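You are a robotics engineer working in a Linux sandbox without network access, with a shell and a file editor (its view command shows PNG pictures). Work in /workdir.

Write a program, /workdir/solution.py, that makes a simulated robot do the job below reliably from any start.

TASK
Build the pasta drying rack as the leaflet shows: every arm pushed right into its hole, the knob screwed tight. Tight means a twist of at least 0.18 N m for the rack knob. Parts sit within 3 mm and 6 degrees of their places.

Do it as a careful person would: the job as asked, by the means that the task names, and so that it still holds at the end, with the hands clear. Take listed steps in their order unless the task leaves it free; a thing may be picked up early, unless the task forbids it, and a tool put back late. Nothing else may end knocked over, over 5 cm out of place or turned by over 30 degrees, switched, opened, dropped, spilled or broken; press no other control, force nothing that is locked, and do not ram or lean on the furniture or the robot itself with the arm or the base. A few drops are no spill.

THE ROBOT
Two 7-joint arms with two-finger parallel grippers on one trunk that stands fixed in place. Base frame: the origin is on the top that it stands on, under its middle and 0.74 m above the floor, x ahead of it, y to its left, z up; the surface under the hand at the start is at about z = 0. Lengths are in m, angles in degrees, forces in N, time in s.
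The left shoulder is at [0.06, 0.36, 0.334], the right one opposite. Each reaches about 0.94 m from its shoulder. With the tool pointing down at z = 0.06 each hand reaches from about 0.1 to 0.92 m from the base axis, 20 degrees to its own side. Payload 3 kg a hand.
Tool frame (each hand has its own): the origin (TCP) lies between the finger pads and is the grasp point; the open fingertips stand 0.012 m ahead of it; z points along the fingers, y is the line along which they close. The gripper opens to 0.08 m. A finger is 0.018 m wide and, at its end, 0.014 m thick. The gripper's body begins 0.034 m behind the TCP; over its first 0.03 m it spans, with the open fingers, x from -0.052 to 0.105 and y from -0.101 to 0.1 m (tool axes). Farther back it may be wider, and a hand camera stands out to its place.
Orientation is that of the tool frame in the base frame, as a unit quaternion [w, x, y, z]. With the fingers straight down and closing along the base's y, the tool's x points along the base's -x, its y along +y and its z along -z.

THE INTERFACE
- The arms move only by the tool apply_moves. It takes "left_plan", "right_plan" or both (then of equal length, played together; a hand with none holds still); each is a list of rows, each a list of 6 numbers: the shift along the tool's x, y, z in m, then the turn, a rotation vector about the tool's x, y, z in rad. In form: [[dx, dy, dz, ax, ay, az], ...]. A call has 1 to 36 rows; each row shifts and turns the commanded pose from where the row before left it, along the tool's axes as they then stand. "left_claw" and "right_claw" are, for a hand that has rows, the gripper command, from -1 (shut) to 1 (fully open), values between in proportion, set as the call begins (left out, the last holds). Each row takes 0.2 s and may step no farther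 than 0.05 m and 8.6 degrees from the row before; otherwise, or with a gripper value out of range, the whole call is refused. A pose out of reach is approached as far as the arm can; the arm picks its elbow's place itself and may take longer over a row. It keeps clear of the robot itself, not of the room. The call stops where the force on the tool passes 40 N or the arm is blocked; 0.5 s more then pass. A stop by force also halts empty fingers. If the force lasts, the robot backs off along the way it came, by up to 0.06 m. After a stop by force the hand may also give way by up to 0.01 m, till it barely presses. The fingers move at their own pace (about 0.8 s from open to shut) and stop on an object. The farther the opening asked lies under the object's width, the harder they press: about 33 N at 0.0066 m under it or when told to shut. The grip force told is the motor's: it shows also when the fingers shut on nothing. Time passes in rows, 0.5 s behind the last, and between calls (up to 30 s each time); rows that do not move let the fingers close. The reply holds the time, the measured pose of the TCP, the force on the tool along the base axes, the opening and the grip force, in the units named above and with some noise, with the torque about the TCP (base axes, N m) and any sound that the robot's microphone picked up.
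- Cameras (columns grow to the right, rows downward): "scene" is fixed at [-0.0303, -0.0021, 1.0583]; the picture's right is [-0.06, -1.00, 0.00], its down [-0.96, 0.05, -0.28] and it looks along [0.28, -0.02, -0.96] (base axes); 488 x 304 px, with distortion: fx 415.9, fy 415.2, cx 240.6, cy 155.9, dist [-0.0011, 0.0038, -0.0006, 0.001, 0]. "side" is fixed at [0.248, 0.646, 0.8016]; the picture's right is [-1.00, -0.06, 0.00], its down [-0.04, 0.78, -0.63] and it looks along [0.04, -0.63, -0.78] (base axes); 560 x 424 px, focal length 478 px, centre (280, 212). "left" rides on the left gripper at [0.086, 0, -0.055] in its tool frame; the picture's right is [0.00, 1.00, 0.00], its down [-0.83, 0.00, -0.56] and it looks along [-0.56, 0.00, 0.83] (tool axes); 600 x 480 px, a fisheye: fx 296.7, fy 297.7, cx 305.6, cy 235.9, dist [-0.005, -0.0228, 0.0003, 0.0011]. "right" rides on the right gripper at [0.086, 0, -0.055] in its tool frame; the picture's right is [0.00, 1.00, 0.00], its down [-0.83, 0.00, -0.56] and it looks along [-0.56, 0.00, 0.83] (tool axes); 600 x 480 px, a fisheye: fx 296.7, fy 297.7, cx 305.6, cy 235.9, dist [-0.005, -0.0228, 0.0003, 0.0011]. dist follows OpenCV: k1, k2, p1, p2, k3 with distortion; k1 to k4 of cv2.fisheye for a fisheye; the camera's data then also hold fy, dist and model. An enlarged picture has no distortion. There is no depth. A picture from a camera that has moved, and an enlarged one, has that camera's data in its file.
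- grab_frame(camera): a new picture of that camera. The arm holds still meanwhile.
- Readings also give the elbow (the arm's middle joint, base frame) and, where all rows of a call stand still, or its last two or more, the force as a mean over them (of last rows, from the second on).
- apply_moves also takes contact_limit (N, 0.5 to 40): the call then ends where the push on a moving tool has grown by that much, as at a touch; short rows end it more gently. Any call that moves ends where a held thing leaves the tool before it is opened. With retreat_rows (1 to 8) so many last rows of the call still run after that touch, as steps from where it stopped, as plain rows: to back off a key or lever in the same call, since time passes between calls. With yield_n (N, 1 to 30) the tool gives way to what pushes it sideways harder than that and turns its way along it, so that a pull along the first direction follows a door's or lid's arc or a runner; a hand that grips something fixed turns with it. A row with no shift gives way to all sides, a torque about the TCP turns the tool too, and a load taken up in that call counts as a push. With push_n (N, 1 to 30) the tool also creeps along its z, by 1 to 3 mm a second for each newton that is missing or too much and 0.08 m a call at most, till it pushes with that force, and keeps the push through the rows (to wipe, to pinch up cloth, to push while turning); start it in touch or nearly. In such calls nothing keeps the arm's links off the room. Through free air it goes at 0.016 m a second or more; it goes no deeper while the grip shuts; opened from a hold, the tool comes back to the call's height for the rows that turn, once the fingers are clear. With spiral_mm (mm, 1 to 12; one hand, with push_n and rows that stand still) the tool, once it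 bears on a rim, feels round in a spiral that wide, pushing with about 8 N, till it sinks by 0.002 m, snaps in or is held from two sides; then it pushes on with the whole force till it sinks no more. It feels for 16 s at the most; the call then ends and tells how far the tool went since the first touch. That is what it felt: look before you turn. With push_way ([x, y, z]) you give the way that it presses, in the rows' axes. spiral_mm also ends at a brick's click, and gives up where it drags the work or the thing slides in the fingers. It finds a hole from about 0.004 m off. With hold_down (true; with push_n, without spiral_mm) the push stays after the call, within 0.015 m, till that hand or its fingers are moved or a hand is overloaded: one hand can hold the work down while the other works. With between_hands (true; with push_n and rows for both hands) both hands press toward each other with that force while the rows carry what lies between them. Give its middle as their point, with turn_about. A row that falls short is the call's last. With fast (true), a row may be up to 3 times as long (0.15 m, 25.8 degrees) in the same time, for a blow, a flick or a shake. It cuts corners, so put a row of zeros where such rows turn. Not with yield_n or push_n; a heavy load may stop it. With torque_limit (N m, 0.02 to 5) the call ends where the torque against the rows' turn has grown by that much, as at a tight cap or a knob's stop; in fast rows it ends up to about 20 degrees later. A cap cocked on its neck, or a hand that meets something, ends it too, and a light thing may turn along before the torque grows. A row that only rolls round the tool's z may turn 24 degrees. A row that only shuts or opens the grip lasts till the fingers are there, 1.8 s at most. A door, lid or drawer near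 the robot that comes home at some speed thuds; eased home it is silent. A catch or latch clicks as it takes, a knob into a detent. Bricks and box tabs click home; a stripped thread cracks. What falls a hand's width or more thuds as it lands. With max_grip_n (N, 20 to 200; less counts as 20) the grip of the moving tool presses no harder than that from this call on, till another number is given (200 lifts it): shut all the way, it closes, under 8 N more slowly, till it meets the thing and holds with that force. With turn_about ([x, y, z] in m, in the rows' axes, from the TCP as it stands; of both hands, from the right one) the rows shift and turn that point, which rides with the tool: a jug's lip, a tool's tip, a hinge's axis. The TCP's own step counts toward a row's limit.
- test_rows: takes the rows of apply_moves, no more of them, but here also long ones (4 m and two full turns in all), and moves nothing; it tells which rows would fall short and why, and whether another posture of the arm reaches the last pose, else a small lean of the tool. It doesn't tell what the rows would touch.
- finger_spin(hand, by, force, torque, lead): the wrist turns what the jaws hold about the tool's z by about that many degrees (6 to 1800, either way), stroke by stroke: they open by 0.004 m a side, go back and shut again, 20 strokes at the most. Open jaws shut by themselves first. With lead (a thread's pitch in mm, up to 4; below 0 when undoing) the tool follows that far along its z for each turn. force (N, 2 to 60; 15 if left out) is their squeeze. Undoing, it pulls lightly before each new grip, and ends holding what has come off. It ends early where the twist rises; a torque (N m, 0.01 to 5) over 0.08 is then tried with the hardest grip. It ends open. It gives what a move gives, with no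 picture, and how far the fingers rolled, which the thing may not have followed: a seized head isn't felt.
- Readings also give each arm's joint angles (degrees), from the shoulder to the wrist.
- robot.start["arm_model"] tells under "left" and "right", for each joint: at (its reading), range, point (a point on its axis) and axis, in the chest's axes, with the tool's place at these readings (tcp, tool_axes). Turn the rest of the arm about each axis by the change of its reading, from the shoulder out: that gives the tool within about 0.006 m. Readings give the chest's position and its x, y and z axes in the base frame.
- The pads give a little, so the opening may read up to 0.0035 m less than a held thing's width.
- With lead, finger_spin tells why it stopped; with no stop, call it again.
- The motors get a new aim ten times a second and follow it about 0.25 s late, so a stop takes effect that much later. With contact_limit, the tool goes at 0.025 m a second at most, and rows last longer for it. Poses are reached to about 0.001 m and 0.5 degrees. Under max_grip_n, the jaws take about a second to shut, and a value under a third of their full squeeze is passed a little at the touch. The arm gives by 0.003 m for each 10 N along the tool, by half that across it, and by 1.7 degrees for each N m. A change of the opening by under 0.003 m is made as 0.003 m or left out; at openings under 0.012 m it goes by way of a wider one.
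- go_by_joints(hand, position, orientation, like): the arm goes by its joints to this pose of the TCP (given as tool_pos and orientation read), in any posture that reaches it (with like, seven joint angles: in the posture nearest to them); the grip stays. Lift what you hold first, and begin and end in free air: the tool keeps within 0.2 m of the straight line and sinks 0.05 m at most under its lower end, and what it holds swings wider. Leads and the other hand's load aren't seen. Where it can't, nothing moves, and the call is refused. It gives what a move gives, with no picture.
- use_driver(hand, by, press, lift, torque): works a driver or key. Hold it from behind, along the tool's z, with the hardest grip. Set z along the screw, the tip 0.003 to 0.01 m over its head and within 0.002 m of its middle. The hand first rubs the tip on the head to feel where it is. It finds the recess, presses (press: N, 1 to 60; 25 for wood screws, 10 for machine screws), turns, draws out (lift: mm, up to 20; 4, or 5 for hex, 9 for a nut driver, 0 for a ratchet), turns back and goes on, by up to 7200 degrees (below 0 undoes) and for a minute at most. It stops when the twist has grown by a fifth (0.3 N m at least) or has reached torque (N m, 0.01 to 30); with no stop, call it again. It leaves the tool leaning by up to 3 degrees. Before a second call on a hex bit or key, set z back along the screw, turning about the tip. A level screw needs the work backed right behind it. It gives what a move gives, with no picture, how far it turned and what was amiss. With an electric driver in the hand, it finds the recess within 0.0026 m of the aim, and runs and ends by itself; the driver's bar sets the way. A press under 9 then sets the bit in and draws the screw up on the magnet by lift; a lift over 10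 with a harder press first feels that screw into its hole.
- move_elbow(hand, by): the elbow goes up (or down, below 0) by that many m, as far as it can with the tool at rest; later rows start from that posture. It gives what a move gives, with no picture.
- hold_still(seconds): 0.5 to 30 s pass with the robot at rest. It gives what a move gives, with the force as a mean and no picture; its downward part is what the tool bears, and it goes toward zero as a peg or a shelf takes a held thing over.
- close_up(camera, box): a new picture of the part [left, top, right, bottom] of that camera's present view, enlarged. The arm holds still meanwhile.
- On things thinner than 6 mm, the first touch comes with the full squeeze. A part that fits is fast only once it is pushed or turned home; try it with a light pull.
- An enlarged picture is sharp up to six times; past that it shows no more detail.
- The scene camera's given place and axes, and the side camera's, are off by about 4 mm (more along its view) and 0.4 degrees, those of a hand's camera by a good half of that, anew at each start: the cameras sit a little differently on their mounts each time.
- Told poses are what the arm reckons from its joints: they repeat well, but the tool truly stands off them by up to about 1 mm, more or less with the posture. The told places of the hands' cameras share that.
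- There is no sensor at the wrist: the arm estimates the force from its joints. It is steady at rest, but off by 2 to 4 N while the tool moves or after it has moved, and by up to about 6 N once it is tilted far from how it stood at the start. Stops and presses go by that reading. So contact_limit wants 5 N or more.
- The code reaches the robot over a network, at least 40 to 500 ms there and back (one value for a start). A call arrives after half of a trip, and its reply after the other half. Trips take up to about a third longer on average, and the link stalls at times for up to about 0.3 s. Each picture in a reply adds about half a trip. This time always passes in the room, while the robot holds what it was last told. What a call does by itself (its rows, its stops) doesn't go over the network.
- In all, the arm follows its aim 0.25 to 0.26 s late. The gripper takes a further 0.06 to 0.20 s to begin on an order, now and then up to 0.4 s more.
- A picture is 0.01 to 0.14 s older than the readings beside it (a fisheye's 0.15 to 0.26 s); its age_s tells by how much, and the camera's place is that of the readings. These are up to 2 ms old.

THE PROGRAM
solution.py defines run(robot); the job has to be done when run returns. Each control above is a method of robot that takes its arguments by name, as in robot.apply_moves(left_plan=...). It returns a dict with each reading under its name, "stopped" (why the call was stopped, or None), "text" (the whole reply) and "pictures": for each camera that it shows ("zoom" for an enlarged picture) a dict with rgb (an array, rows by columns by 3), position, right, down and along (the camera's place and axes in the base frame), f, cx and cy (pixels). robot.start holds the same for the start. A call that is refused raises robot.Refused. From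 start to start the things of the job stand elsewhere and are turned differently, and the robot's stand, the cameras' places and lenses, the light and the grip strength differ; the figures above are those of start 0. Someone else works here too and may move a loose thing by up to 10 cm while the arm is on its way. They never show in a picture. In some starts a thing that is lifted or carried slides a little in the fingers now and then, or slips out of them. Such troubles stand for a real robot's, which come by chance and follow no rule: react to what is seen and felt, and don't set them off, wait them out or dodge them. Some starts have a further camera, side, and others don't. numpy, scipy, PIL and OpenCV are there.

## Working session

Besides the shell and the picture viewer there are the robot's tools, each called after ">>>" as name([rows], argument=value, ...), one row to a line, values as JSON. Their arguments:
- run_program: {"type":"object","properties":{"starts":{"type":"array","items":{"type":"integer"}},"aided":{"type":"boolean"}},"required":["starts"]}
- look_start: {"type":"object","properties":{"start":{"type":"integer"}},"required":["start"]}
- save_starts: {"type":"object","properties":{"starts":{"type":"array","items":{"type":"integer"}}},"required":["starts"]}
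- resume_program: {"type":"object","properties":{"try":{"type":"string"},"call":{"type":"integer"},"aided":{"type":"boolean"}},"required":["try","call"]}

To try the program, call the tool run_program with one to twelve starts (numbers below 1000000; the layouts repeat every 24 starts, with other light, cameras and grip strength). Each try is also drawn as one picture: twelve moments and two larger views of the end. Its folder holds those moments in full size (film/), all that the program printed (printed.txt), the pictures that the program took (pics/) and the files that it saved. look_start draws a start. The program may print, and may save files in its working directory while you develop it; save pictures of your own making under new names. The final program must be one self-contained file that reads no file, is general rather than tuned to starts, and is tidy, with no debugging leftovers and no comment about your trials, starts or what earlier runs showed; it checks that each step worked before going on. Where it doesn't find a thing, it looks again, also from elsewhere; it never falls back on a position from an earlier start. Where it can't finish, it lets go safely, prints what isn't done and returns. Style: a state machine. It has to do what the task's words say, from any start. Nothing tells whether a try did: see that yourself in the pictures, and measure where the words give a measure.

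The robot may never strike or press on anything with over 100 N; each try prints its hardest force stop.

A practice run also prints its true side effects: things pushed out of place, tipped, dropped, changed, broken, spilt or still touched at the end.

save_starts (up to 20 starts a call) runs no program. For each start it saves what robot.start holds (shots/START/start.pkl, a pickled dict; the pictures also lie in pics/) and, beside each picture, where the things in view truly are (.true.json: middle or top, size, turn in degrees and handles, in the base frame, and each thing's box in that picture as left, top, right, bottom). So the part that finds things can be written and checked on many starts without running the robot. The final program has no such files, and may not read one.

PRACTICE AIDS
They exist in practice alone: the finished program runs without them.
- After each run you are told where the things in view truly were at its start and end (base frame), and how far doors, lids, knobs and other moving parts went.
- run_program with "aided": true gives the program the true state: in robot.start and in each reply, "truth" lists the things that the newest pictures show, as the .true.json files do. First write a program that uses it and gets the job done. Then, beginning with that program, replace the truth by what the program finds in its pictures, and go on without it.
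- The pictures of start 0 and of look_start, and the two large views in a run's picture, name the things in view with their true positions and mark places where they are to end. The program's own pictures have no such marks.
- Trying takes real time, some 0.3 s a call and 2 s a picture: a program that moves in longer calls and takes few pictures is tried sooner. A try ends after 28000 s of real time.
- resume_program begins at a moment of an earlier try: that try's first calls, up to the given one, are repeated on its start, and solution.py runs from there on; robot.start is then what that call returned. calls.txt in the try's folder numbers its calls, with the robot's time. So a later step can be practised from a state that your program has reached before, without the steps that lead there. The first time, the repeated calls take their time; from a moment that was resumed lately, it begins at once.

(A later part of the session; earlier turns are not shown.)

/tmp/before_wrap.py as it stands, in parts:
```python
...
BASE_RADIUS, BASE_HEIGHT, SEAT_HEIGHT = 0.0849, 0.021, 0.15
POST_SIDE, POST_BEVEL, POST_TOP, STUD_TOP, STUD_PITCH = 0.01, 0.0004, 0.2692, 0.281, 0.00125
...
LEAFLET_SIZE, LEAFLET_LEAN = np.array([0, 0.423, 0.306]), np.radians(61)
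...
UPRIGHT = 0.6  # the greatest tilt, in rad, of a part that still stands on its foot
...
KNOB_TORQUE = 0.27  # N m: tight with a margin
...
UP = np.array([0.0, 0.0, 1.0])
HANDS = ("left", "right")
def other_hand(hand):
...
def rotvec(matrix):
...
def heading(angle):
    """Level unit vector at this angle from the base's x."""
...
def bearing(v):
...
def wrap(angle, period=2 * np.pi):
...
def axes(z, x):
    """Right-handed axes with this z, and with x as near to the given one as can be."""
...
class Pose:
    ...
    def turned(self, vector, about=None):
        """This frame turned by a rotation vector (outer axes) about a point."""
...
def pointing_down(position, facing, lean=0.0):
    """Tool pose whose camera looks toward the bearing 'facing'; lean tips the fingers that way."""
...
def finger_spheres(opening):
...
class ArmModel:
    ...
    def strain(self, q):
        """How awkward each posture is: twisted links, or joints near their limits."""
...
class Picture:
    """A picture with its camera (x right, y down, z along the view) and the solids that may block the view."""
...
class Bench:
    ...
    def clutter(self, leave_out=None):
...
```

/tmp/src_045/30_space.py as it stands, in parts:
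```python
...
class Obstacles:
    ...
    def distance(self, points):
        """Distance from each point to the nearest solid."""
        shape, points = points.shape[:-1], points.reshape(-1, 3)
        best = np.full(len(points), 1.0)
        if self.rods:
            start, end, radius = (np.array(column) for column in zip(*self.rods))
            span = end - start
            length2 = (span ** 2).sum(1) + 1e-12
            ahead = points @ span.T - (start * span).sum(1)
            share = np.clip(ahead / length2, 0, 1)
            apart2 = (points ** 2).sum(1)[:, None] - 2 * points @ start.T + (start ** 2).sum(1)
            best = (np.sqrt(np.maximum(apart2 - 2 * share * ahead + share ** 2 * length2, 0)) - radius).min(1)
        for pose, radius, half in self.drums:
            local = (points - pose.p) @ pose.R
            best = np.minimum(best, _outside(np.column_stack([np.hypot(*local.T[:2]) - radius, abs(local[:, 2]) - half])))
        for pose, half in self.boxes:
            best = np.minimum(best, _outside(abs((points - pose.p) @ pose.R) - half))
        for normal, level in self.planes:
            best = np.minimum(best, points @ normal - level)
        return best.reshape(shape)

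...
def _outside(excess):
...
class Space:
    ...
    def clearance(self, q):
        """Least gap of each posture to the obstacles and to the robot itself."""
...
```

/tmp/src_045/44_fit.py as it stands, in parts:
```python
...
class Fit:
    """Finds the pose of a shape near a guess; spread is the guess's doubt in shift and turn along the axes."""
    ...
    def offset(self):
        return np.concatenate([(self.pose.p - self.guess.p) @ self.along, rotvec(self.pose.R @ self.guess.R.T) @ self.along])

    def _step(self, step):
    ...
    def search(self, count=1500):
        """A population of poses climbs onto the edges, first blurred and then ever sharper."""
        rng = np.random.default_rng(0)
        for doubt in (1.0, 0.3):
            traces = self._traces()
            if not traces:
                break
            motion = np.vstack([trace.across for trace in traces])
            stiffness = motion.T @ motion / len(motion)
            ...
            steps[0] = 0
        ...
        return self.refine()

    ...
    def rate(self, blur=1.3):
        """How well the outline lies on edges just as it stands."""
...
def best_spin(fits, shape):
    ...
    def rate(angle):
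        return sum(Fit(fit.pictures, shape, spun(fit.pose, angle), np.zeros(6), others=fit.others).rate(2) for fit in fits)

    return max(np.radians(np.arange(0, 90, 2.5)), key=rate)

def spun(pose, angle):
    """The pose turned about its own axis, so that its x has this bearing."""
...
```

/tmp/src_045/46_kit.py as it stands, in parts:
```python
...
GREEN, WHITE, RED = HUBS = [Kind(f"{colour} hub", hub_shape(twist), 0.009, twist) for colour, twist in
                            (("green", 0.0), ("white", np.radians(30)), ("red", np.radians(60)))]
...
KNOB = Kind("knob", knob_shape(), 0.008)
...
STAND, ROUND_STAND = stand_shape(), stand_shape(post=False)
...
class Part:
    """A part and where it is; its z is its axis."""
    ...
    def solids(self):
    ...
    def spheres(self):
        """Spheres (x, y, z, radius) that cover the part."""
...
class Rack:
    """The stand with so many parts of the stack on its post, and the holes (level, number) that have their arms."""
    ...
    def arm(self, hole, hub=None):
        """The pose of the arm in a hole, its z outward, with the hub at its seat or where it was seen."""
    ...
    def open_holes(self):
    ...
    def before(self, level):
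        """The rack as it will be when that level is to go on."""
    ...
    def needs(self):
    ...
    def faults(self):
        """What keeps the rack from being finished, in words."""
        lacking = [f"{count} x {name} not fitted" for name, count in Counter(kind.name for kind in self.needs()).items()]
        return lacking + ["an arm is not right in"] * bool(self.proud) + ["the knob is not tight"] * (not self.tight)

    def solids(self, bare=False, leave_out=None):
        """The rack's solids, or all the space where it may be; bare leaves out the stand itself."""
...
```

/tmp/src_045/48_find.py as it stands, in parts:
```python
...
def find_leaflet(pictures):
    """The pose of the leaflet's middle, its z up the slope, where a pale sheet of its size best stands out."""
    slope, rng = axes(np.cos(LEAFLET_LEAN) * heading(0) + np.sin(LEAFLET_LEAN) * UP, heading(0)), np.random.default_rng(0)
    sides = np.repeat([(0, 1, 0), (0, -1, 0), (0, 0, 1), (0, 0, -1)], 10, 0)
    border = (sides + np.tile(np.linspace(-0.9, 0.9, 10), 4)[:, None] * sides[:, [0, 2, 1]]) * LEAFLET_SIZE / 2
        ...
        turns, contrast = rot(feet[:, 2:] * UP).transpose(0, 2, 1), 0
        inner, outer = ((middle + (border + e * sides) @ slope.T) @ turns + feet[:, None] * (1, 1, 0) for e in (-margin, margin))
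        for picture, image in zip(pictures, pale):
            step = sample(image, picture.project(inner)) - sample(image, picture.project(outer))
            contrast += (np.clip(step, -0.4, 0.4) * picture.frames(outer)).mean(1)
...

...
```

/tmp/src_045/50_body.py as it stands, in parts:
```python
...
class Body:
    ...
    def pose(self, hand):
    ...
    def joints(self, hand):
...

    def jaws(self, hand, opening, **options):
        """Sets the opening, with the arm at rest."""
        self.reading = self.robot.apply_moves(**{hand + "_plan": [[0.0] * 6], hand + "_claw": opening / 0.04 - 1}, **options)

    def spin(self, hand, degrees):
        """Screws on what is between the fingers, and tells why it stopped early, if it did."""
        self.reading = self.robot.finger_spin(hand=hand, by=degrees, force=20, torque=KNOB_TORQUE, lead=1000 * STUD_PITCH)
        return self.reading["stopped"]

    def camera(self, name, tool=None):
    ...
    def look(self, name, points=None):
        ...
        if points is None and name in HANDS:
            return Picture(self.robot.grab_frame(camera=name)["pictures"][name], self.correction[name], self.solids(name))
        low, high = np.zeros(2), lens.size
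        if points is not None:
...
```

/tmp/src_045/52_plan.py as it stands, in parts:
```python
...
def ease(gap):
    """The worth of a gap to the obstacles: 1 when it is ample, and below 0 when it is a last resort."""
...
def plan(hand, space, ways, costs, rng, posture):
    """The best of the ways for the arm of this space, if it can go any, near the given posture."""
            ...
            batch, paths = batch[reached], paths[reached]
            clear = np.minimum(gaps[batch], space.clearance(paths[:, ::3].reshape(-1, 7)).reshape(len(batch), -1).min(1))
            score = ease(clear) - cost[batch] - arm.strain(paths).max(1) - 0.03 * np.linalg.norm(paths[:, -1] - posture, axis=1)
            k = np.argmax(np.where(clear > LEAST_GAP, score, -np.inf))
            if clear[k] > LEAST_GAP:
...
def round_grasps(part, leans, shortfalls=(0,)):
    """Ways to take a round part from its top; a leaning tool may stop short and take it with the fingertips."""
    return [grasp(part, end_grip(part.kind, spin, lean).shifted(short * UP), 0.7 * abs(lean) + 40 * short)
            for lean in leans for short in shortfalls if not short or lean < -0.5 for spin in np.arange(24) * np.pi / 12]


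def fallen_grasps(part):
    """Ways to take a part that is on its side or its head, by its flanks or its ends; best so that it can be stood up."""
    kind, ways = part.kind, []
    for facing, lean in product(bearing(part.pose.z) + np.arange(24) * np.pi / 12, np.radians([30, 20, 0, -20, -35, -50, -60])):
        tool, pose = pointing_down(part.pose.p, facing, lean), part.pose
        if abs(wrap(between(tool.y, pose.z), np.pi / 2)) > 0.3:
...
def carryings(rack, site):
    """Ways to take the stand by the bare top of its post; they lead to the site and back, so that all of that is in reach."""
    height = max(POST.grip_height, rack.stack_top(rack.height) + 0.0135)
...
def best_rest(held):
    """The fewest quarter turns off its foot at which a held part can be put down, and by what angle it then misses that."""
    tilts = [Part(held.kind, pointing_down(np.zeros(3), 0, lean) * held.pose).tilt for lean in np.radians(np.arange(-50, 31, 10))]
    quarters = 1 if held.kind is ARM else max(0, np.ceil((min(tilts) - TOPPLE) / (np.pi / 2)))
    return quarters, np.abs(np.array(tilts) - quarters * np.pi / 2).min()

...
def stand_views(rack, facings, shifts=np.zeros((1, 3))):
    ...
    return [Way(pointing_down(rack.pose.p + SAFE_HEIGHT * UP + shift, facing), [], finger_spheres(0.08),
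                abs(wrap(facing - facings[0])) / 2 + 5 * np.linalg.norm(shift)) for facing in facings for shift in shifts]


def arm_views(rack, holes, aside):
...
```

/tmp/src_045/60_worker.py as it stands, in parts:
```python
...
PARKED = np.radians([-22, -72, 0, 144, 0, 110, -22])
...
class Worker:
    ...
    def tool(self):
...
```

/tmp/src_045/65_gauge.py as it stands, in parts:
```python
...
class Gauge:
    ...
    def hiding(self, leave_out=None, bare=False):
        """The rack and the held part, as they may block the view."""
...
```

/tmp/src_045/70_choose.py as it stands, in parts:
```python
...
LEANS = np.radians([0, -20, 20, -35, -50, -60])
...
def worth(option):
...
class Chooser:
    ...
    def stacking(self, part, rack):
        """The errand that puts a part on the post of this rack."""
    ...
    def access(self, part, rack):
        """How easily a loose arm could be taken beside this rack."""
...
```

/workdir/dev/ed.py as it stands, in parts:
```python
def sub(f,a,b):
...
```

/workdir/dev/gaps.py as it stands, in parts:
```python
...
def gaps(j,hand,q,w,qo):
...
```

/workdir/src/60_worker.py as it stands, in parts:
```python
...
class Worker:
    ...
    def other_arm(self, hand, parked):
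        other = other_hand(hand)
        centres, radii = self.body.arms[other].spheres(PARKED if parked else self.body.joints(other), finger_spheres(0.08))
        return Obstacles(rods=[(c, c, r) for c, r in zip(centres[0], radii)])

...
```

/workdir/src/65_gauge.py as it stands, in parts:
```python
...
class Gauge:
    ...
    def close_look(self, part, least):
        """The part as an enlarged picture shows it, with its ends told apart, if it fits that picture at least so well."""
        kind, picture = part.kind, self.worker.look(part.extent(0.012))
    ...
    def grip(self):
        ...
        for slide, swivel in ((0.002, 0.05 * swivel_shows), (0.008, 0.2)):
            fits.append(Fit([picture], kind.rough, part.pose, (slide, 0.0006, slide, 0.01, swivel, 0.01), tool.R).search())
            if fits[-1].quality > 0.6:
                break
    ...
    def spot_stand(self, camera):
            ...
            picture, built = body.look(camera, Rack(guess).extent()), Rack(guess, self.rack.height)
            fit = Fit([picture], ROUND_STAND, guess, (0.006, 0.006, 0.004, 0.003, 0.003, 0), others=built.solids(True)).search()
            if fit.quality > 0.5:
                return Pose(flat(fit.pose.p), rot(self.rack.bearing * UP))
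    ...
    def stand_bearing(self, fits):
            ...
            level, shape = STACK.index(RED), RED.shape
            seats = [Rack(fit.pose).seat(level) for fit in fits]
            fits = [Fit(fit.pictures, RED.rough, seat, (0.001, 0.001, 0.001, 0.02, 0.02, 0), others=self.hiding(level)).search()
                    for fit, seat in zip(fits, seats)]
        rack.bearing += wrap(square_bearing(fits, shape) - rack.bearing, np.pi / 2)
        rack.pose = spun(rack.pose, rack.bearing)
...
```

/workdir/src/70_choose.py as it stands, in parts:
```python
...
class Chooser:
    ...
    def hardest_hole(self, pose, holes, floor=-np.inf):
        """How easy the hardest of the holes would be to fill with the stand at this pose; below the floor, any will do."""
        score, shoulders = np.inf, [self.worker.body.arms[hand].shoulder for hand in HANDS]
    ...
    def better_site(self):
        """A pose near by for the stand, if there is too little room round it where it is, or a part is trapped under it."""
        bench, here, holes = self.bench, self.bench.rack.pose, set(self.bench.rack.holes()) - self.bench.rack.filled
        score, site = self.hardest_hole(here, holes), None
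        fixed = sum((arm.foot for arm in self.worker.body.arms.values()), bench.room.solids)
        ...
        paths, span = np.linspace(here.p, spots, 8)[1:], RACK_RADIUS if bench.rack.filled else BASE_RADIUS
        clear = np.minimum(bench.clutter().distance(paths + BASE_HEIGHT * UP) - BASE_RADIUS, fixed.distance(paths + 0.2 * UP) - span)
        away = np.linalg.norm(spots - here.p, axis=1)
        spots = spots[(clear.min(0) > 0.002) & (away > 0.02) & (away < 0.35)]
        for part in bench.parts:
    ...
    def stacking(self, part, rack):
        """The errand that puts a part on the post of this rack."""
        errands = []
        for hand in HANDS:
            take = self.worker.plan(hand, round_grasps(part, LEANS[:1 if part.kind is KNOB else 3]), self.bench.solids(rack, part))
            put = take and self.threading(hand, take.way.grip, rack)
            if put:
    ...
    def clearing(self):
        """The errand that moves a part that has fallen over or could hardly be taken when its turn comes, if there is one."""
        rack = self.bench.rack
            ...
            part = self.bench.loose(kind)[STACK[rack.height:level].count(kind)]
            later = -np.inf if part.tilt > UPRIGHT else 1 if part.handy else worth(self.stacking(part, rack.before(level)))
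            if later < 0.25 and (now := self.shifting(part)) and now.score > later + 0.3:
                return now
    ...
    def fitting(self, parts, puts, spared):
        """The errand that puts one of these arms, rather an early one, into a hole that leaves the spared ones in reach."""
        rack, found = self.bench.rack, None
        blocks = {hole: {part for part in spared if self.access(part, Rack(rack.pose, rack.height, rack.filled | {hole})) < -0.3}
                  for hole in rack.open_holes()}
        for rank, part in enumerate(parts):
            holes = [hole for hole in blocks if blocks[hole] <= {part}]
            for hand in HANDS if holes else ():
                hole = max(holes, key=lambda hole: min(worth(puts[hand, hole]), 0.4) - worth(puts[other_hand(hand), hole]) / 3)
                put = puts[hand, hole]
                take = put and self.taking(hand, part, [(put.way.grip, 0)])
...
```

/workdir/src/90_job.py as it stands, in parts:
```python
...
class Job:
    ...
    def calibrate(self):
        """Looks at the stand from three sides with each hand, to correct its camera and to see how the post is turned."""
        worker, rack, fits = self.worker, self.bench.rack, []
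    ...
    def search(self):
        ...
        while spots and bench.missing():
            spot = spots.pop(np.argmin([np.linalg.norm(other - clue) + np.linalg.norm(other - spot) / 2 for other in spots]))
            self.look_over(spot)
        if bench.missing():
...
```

```bash
cd /workdir && ./py - <<'P'
from ed import *
sub('30_space.py', '''            best = np.minimum(best, _outside(np.column_stack([np.hypot(*local.T[:2]) - radius, abs(local[:, 2]) - half])))
''', '''            excess = np.column_stack([np.hypot(*local.T[:2]) - radius, abs(local[:, 2]) - half])
            best = np.minimum(best, _outside(excess))
''')
sub('44_fit.py', '''        return np.concatenate([(self.pose.p - self.guess.p) @ self.along, rotvec(self.pose.R @ self.guess.R.T) @ self.along])
''', '''        shift, turn = self.pose.p - self.guess.p, rotvec(self.pose.R @ self.guess.R.T)
        return np.concatenate([shift @ self.along, turn @ self.along])
''')
sub('44_fit.py', '''        return sum(Fit(fit.pictures, shape, spun(fit.pose, angle), np.zeros(6), others=fit.others).rate(2) for fit in fits)
''', '''        return sum(Fit(fit.pictures, shape, spun(fit.pose, angle), np.zeros(6), others=fit.others).rate(2)
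                   for fit in fits)
''')
sub('46_kit.py', '''        lacking = [f"{count} x {name} not fitted" for name, count in Counter(kind.name for kind in self.needs()).items()]
''', '''        lacking = [f"{count} x {kind.name} not fitted" for kind, count in Counter(self.needs()).items()]
''')
sub('48_find.py', '''    slope, rng = axes(np.cos(LEAFLET_LEAN) * heading(0) + np.sin(LEAFLET_LEAN) * UP, heading(0)), np.random.default_rng(0)
''', '''    rng = np.random.default_rng(0)
    slope = axes(np.cos(LEAFLET_LEAN) * heading(0) + np.sin(LEAFLET_LEAN) * UP, heading(0))
''')
sub('48_find.py', '''        inner, outer = ((middle + (border + e * sides) @ slope.T) @ turns + feet[:, None] * (1, 1, 0) for e in (-margin, margin))
''', '''        inner, outer = ((middle + (border + e * sides) @ slope.T) @ turns + feet[:, None] * (1, 1, 0)
                        for e in (-margin, margin))
''')
sub('50_body.py', '''        self.reading = self.robot.apply_moves(**{hand + "_plan": [[0.0] * 6], hand + "_claw": opening / 0.04 - 1}, **options)
''', '''        self.reading = self.robot.apply_moves(**{hand + "_plan": [[0.0] * 6], hand + "_claw": opening / 0.04 - 1})
''')
sub('50_body.py', 'def jaws(self, hand, opening, **options):', 'def jaws(self, hand, opening):')
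sub('50_body.py', '''        self.reading = self.robot.finger_spin(hand=hand, by=degrees, force=20, torque=KNOB_TORQUE, lead=1000 * STUD_PITCH)
''', '''        self.reading = self.robot.finger_spin(hand=hand, by=degrees, force=20, torque=KNOB_TORQUE,
                                              lead=1000 * STUD_PITCH)
''')
sub('50_body.py', '''            return Picture(self.robot.grab_frame(camera=name)["pictures"][name], self.correction[name], self.solids(name))
''', '''            reply = self.robot.grab_frame(camera=name)
            return Picture(reply["pictures"][name], self.correction[name], self.solids(name))
''')
sub('52_plan.py', '''            clear = np.minimum(gaps[batch], space.clearance(paths[:, ::3].reshape(-1, 7)).reshape(len(batch), -1).min(1))
            score = ease(clear) - cost[batch] - arm.strain(paths).max(1) - 0.03 * np.linalg.norm(paths[:, -1] - posture, axis=1)
''', '''            links = space.clearance(paths[:, ::3].reshape(-1, 7)).reshape(len(batch), -1).min(1)
            clear, detour = np.minimum(gaps[batch], links), np.linalg.norm(paths[:, -1] - posture, axis=1)
            score = ease(clear) - cost[batch] - arm.strain(paths).max(1) - 0.03 * detour
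''')
sub('52_plan.py', '''            for lean in leans for short in shortfalls if not short or lean < -0.5 for spin in np.arange(24) * np.pi / 12]
''', '''            for lean in leans for short in shortfalls if not short or lean < -0.5
            for spin in np.arange(24) * np.pi / 12]
''')
sub('52_plan.py', '''"""Ways to take a part that is on its side or its head, by its flanks or its ends; best so that it can be stood up."""''',
 '''"""Ways to take a part that is on its side or its head, by its flanks or ends; best so that it can be stood up."""''')
sub('52_plan.py', '''    for facing, lean in product(bearing(part.pose.z) + np.arange(24) * np.pi / 12, np.radians([30, 20, 0, -20, -35, -50, -60])):
''', '''    facings = bearing(part.pose.z) + np.arange(24) * np.pi / 12
    for facing, lean in product(facings, np.radians([30, 20, 0, -20, -35, -50, -60])):
''')
sub('52_plan.py', '''"""Ways to take the stand by the bare top of its post; they lead to the site and back, so that all of that is in reach."""''',
 '''"""Ways to take the stand by the bare top of its post; they lead to the site and back, so that is in reach too."""''')
sub('52_plan.py', '''"""The fewest quarter turns off its foot at which a held part can be put down, and by what angle it then misses that."""''',
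 '''"""The fewest quarter turns off its foot at which a held part can be put down, and by what angle it misses that."""''')
sub('52_plan.py', '''    tilts = [Part(held.kind, pointing_down(np.zeros(3), 0, lean) * held.pose).tilt for lean in np.radians(np.arange(-50, 31, 10))]
''', '''    tilts = [Part(held.kind, pointing_down(np.zeros(3), 0, lean) * held.pose).tilt
             for lean in np.radians(np.arange(-50, 31, 10))]
''')
sub('52_plan.py', '''                abs(wrap(facing - facings[0])) / 2 + 5 * np.linalg.norm(shift)) for facing in facings for shift in shifts]
''', '''                abs(wrap(facing - facings[0])) / 2 + 5 * np.linalg.norm(shift))
            for facing in facings for shift in shifts]
''')
sub('60_worker.py', '''        centres, radii = self.body.arms[other].spheres(PARKED if parked else self.body.joints(other), finger_spheres(0.08))
''', '''        posture = PARKED if parked else self.body.joints(other)
        centres, radii = self.body.arms[other].spheres(posture, finger_spheres(0.08))
''')
sub('65_gauge.py', '''"""The part as an enlarged picture shows it, with its ends told apart, if it fits that picture at least so well."""''',
 '''"""The part as an enlarged picture shows it, with its ends told apart, if it fits at least so well."""''')
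sub('65_gauge.py', '''            fits.append(Fit([picture], kind.rough, part.pose, (slide, 0.0006, slide, 0.01, swivel, 0.01), tool.R).search())
''', '''            spread = (slide, 0.0006, slide, 0.01, swivel, 0.01)
            fits.append(Fit([picture], kind.rough, part.pose, spread, tool.R).search())
''')
sub('65_gauge.py', '''            fit = Fit([picture], ROUND_STAND, guess, (0.006, 0.006, 0.004, 0.003, 0.003, 0), others=built.solids(True)).search()
''', '''            spread = (0.006, 0.006, 0.004, 0.003, 0.003, 0)
            fit = Fit([picture], ROUND_STAND, guess, spread, others=built.solids(bare=True)).search()
''')
sub('65_gauge.py', '''            seats = [Rack(fit.pose).seat(level) for fit in fits]
            fits = [Fit(fit.pictures, RED.rough, seat, (0.001, 0.001, 0.001, 0.02, 0.02, 0), others=self.hiding(level)).search()
                    for fit, seat in zip(fits, seats)]
''', '''            spread, others = (0.001, 0.001, 0.001, 0.02, 0.02, 0), self.hiding(level)
            fits = [Fit(fit.pictures, RED.rough, Rack(fit.pose).seat(level), spread, others=others).search()
                    for fit in fits]
''')
sub('70_choose.py', '''"""How easy the hardest of the holes would be to fill with the stand at this pose; below the floor, any will do."""''',
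 '''"""How easy the hardest hole would be to fill with the stand at this pose; below the floor, any will do."""''')
sub('70_choose.py', '''"""A pose near by for the stand, if there is too little room round it where it is, or a part is trapped under it."""
        bench, here, holes = self.bench, self.bench.rack.pose, set(self.bench.rack.holes()) - self.bench.rack.filled
''', '''"""A pose near by for the stand, if there is too little room round it, or a part is trapped under it."""
        bench, here, holes = self.bench, self.bench.rack.pose, set(self.bench.rack.holes()) - self.bench.rack.filled
''')
sub('70_choose.py', '''        clear = np.minimum(bench.clutter().distance(paths + BASE_HEIGHT * UP) - BASE_RADIUS, fixed.distance(paths + 0.2 * UP) - span)
''', '''        clear = np.minimum(bench.clutter().distance(paths + BASE_HEIGHT * UP) - BASE_RADIUS,
                           fixed.distance(paths + 0.2 * UP) - span)
''')
sub('70_choose.py', '''        errands = []
        for hand in HANDS:
            take = self.worker.plan(hand, round_grasps(part, LEANS[:1 if part.kind is KNOB else 3]), self.bench.solids(rack, part))
''', '''        errands, leans = [], LEANS[:1 if part.kind is KNOB else 3]
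        for hand in HANDS:
            take = self.worker.plan(hand, round_grasps(part, leans), self.bench.solids(rack, part))
''')
sub('70_choose.py', '''"""The errand that moves a part that has fallen over or could hardly be taken when its turn comes, if there is one."""''',
 '''"""The errand, if any, that moves a part that has fallen over or could hardly be taken when its turn comes."""''')
sub('70_choose.py', '''            later = -np.inf if part.tilt > UPRIGHT else 1 if part.handy else worth(self.stacking(part, rack.before(level)))
''', '''            if part.tilt > UPRIGHT:
                later = -np.inf
            else:
                later = 1 if part.handy else worth(self.stacking(part, rack.before(level)))
''')
sub('70_choose.py', '''"""The errand that puts one of these arms, rather an early one, into a hole that leaves the spared ones in reach."""''',
 '''"""The errand that puts one of these arms, rather an early one, into a hole that keeps the spared in reach."""''')
sub('70_choose.py', '''        blocks = {hole: {part for part in spared if self.access(part, Rack(rack.pose, rack.height, rack.filled | {hole})) < -0.3}
                  for hole in rack.open_holes()}
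''', '''        fuller = {hole: Rack(rack.pose, rack.height, rack.filled | {hole}) for hole in rack.open_holes()}
        blocks = {hole: {part for part in spared if self.access(part, fuller[hole]) < -0.3} for hole in fuller}
''')
sub('70_choose.py', '''                hole = max(holes, key=lambda hole: min(worth(puts[hand, hole]), 0.4) - worth(puts[other_hand(hand), hole]) / 3)
''', '''                other = other_hand(hand)
                hole = max(holes, key=lambda hole: min(worth(puts[hand, hole]), 0.4) - worth(puts[other, hole]) / 3)
''')
sub('90_job.py', '''"""Looks at the stand from three sides with each hand, to correct its camera and to see how the post is turned."""''',
 '''"""Looks at the stand from three sides with each hand, to correct its camera and see how the post is turned."""''')
sub('90_job.py', '''            spot = spots.pop(np.argmin([np.linalg.norm(other - clue) + np.linalg.norm(other - spot) / 2 for other in spots]))
''', '''            distances = [np.linalg.norm(other - clue) + np.linalg.norm(other - spot) / 2 for other in spots]
            spot = spots.pop(np.argmin(distances))
''')
P
dev/build.sh; awk 'length > 120 {print FILENAME":"FNR":"$0}' src/*.py; grep -n "jaws(" src/*.py; ./py dev/lint.py | grep -v "unused local"; cat dev/sim.py | head -70
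```

```text
src/50_body.py:73:    def jaws(self, hand, opening):
src/60_worker.py:195:        self.body.jaws(self.hand, 0.0)
src/60_worker.py:198:            self.body.jaws(self.hand, kind.opening)
src/60_worker.py:203:        self.body.jaws(self.hand, self.held.kind.opening)
unknown attrs ['Refused', 'apply_moves', 'close_up', 'finger_spin', 'go_by_joints', 'grab_frame', 'start']
long lines []
"""plans a whole build without a robot"""
from off import *
import sys, time
def simulate(s, seed=0, verbose=False):
    j = bench_of(s); w, c, b, body = j.worker, j.chooser, j.bench, j.body; rack = b.rack
    w.rng = np.random.default_rng(seed); T = truth.load(s); notes = []; low = []; t0 = time.time(); stagings = 0
    def go(reach, what):
        if not reach: notes.append('NOREACH ' + what); return False
        low.append((round(float(reach.score), 2), what))
        body.reading[m.other_hand(reach.hand) + '_joint angles'] = np.degrees(m.PARKED)
        riding = m.finger_spheres(0.04)
        if w.held: riding = np.vstack([riding, w.held.spheres()])
        space = m.Space(body.arms[reach.hand], b.solids() + m.HEADROOM, w.other_arm(reach.hand, False), riding)
        here = body.joints(reach.hand)
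        if not any(space.route(here, reach.posture, w.rng, g) for g in (0.02, 0.01, 0.004)): notes.append('NOPATH ' + what)
        w.hand = reach.hand; body.reading[reach.hand + '_joint angles'] = np.degrees(reach.posture)
        return True
    site = c.better_site()
    if site: notes.append(f'stand {rack.pose.p[:2].round(3)}->{site.p[:2].round(3)}'); rack.pose = site
    fails = 0
    while rack.needs() and fails < 3 and stagings < 12:
        e = c.next_errand()
        if not e: fails += 1; notes.append(f'NONE h{rack.height} f{len(rack.filled)}'); continue
        name = f'{e.part.kind.name[:3]}{e.part.pose.p[:2].round(2)}{e.reach.hand[0]}'.replace(' ', ',')
        go(e.reach, 'take ' + name)
        t = min(T, key=lambda t: np.linalg.norm(np.array(t['centre']) - e.part.pose.p))
        b.parts.remove(e.part); w.held = m.Part(e.part.kind, e.reach.way.grip)
        if verbose: print(name, e.then.name, e.hole, round(float(e.reach.score), 2))
        if e.then is m.State.SET_DOWN:
            r = c.setting_down(w.hand, w.held); stagings += 1
            if not go(r, 'set ' + name): break
            p = r.way.goal * w.held.pose; k = w.held.kind
            notes.append(f'stage {name}>{p.p[:2].round(2)}' + (f'tilt{np.degrees(m.Part(k, p).tilt):.0f}' if k is not m.ARM and m.Part(k, p).tilt > 0.1 else ''))
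            p = m.Pose(m.flat(p.p) + (k.radius if k is m.ARM else k.half) * m.UP, m.axes(m.flat(p.z), m.UP) if k is m.ARM else None)
            b.parts.append(m.Part(k, p, handy=True))
        elif e.then is m.State.INSERT:
            if not go(c.insertion(w.hand, e.hole, [(w.held.pose, 0)]), f'ins{e.hole}'): break
            rack.filled.add(e.hole)
        else:
            if not go(c.threading(w.hand, w.held.pose), 'thread ' + name): break
            rack.height += 1
        w.held = None
    print(s, 'OK' if not rack.needs() else 'FAIL', f'{time.time()-t0:.0f}s', '; '.join(notes), '| low', sorted(low)[:3], flush=True)
if __name__ == '__main__':
    seed = int(sys.argv[1])
    for s in sys.argv[2:]: simulate(int(s), seed, len(sys.argv) == 3)
```

```bash
cd /workdir && (./py dev/sim.py 0 22 3 & ./py dev/sim.py 0 5 15; wait) | cut -c1-300; cp solution.py /tmp/final_a.py; md5sum solution.py; wc -l solution.py
```

```text
22 OK 58s stand [ 0.224 -0.052]->[ 0.256 -0.04 ]; stage spa[,0.39,-0.16]l>[0.5  0.47]; stage red[0.05,0.14]r>[ 0.48 -0.52]; stage kno[,0.26,-0.42]r>[ 0.53 -0.36] | low [(0.01, 'ins(0, 3)'), (0.01, 'take kno[,0.26,-0.42]r'), (0.22, 'take red[0.05,0.14]r')]
5 OK 59s stage spa[,0.22,-0.23]l>[0.5  0.47]; stage kno[,0.24,-0.41]r>[ 0.48 -0.53] | low [(0.0, 'take kno[,0.24,-0.41]r'), (0.14, 'take spa[,0.26,-0.35]l'), (0.31, 'ins(2, 0)')]
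15 OK 59s stand [ 0.252 -0.13 ]->[ 0.288 -0.113]; stage kno[,0.24,-0.54]r>[ 0.5  -0.47] | low [(-0.62, 'take spa[,0.27,-0.37]r'), (-0.09, 'take arm[,0.37,-0.46]r'), (0.21, 'take spa[,0.25,-0.31]l')]
3 OK 77s stage whi[0.19,0.4,]l>[0.48 0.52]tilt10; stage red[0.06,0.22]r>[ 0.51 -0.4 ]; stage kno[,0.25,-0.31]l>[0.51 0.41] | low [(-0.62, 'take whi[0.19,0.4,]l'), (-0.52, 'take red[0.06,0.22]r'), (-0.11, 'set whi[0.19,0.4,]l')]
c05a792d753f4502ddbda51e38ede738  solution.py
2406 solution.py
```

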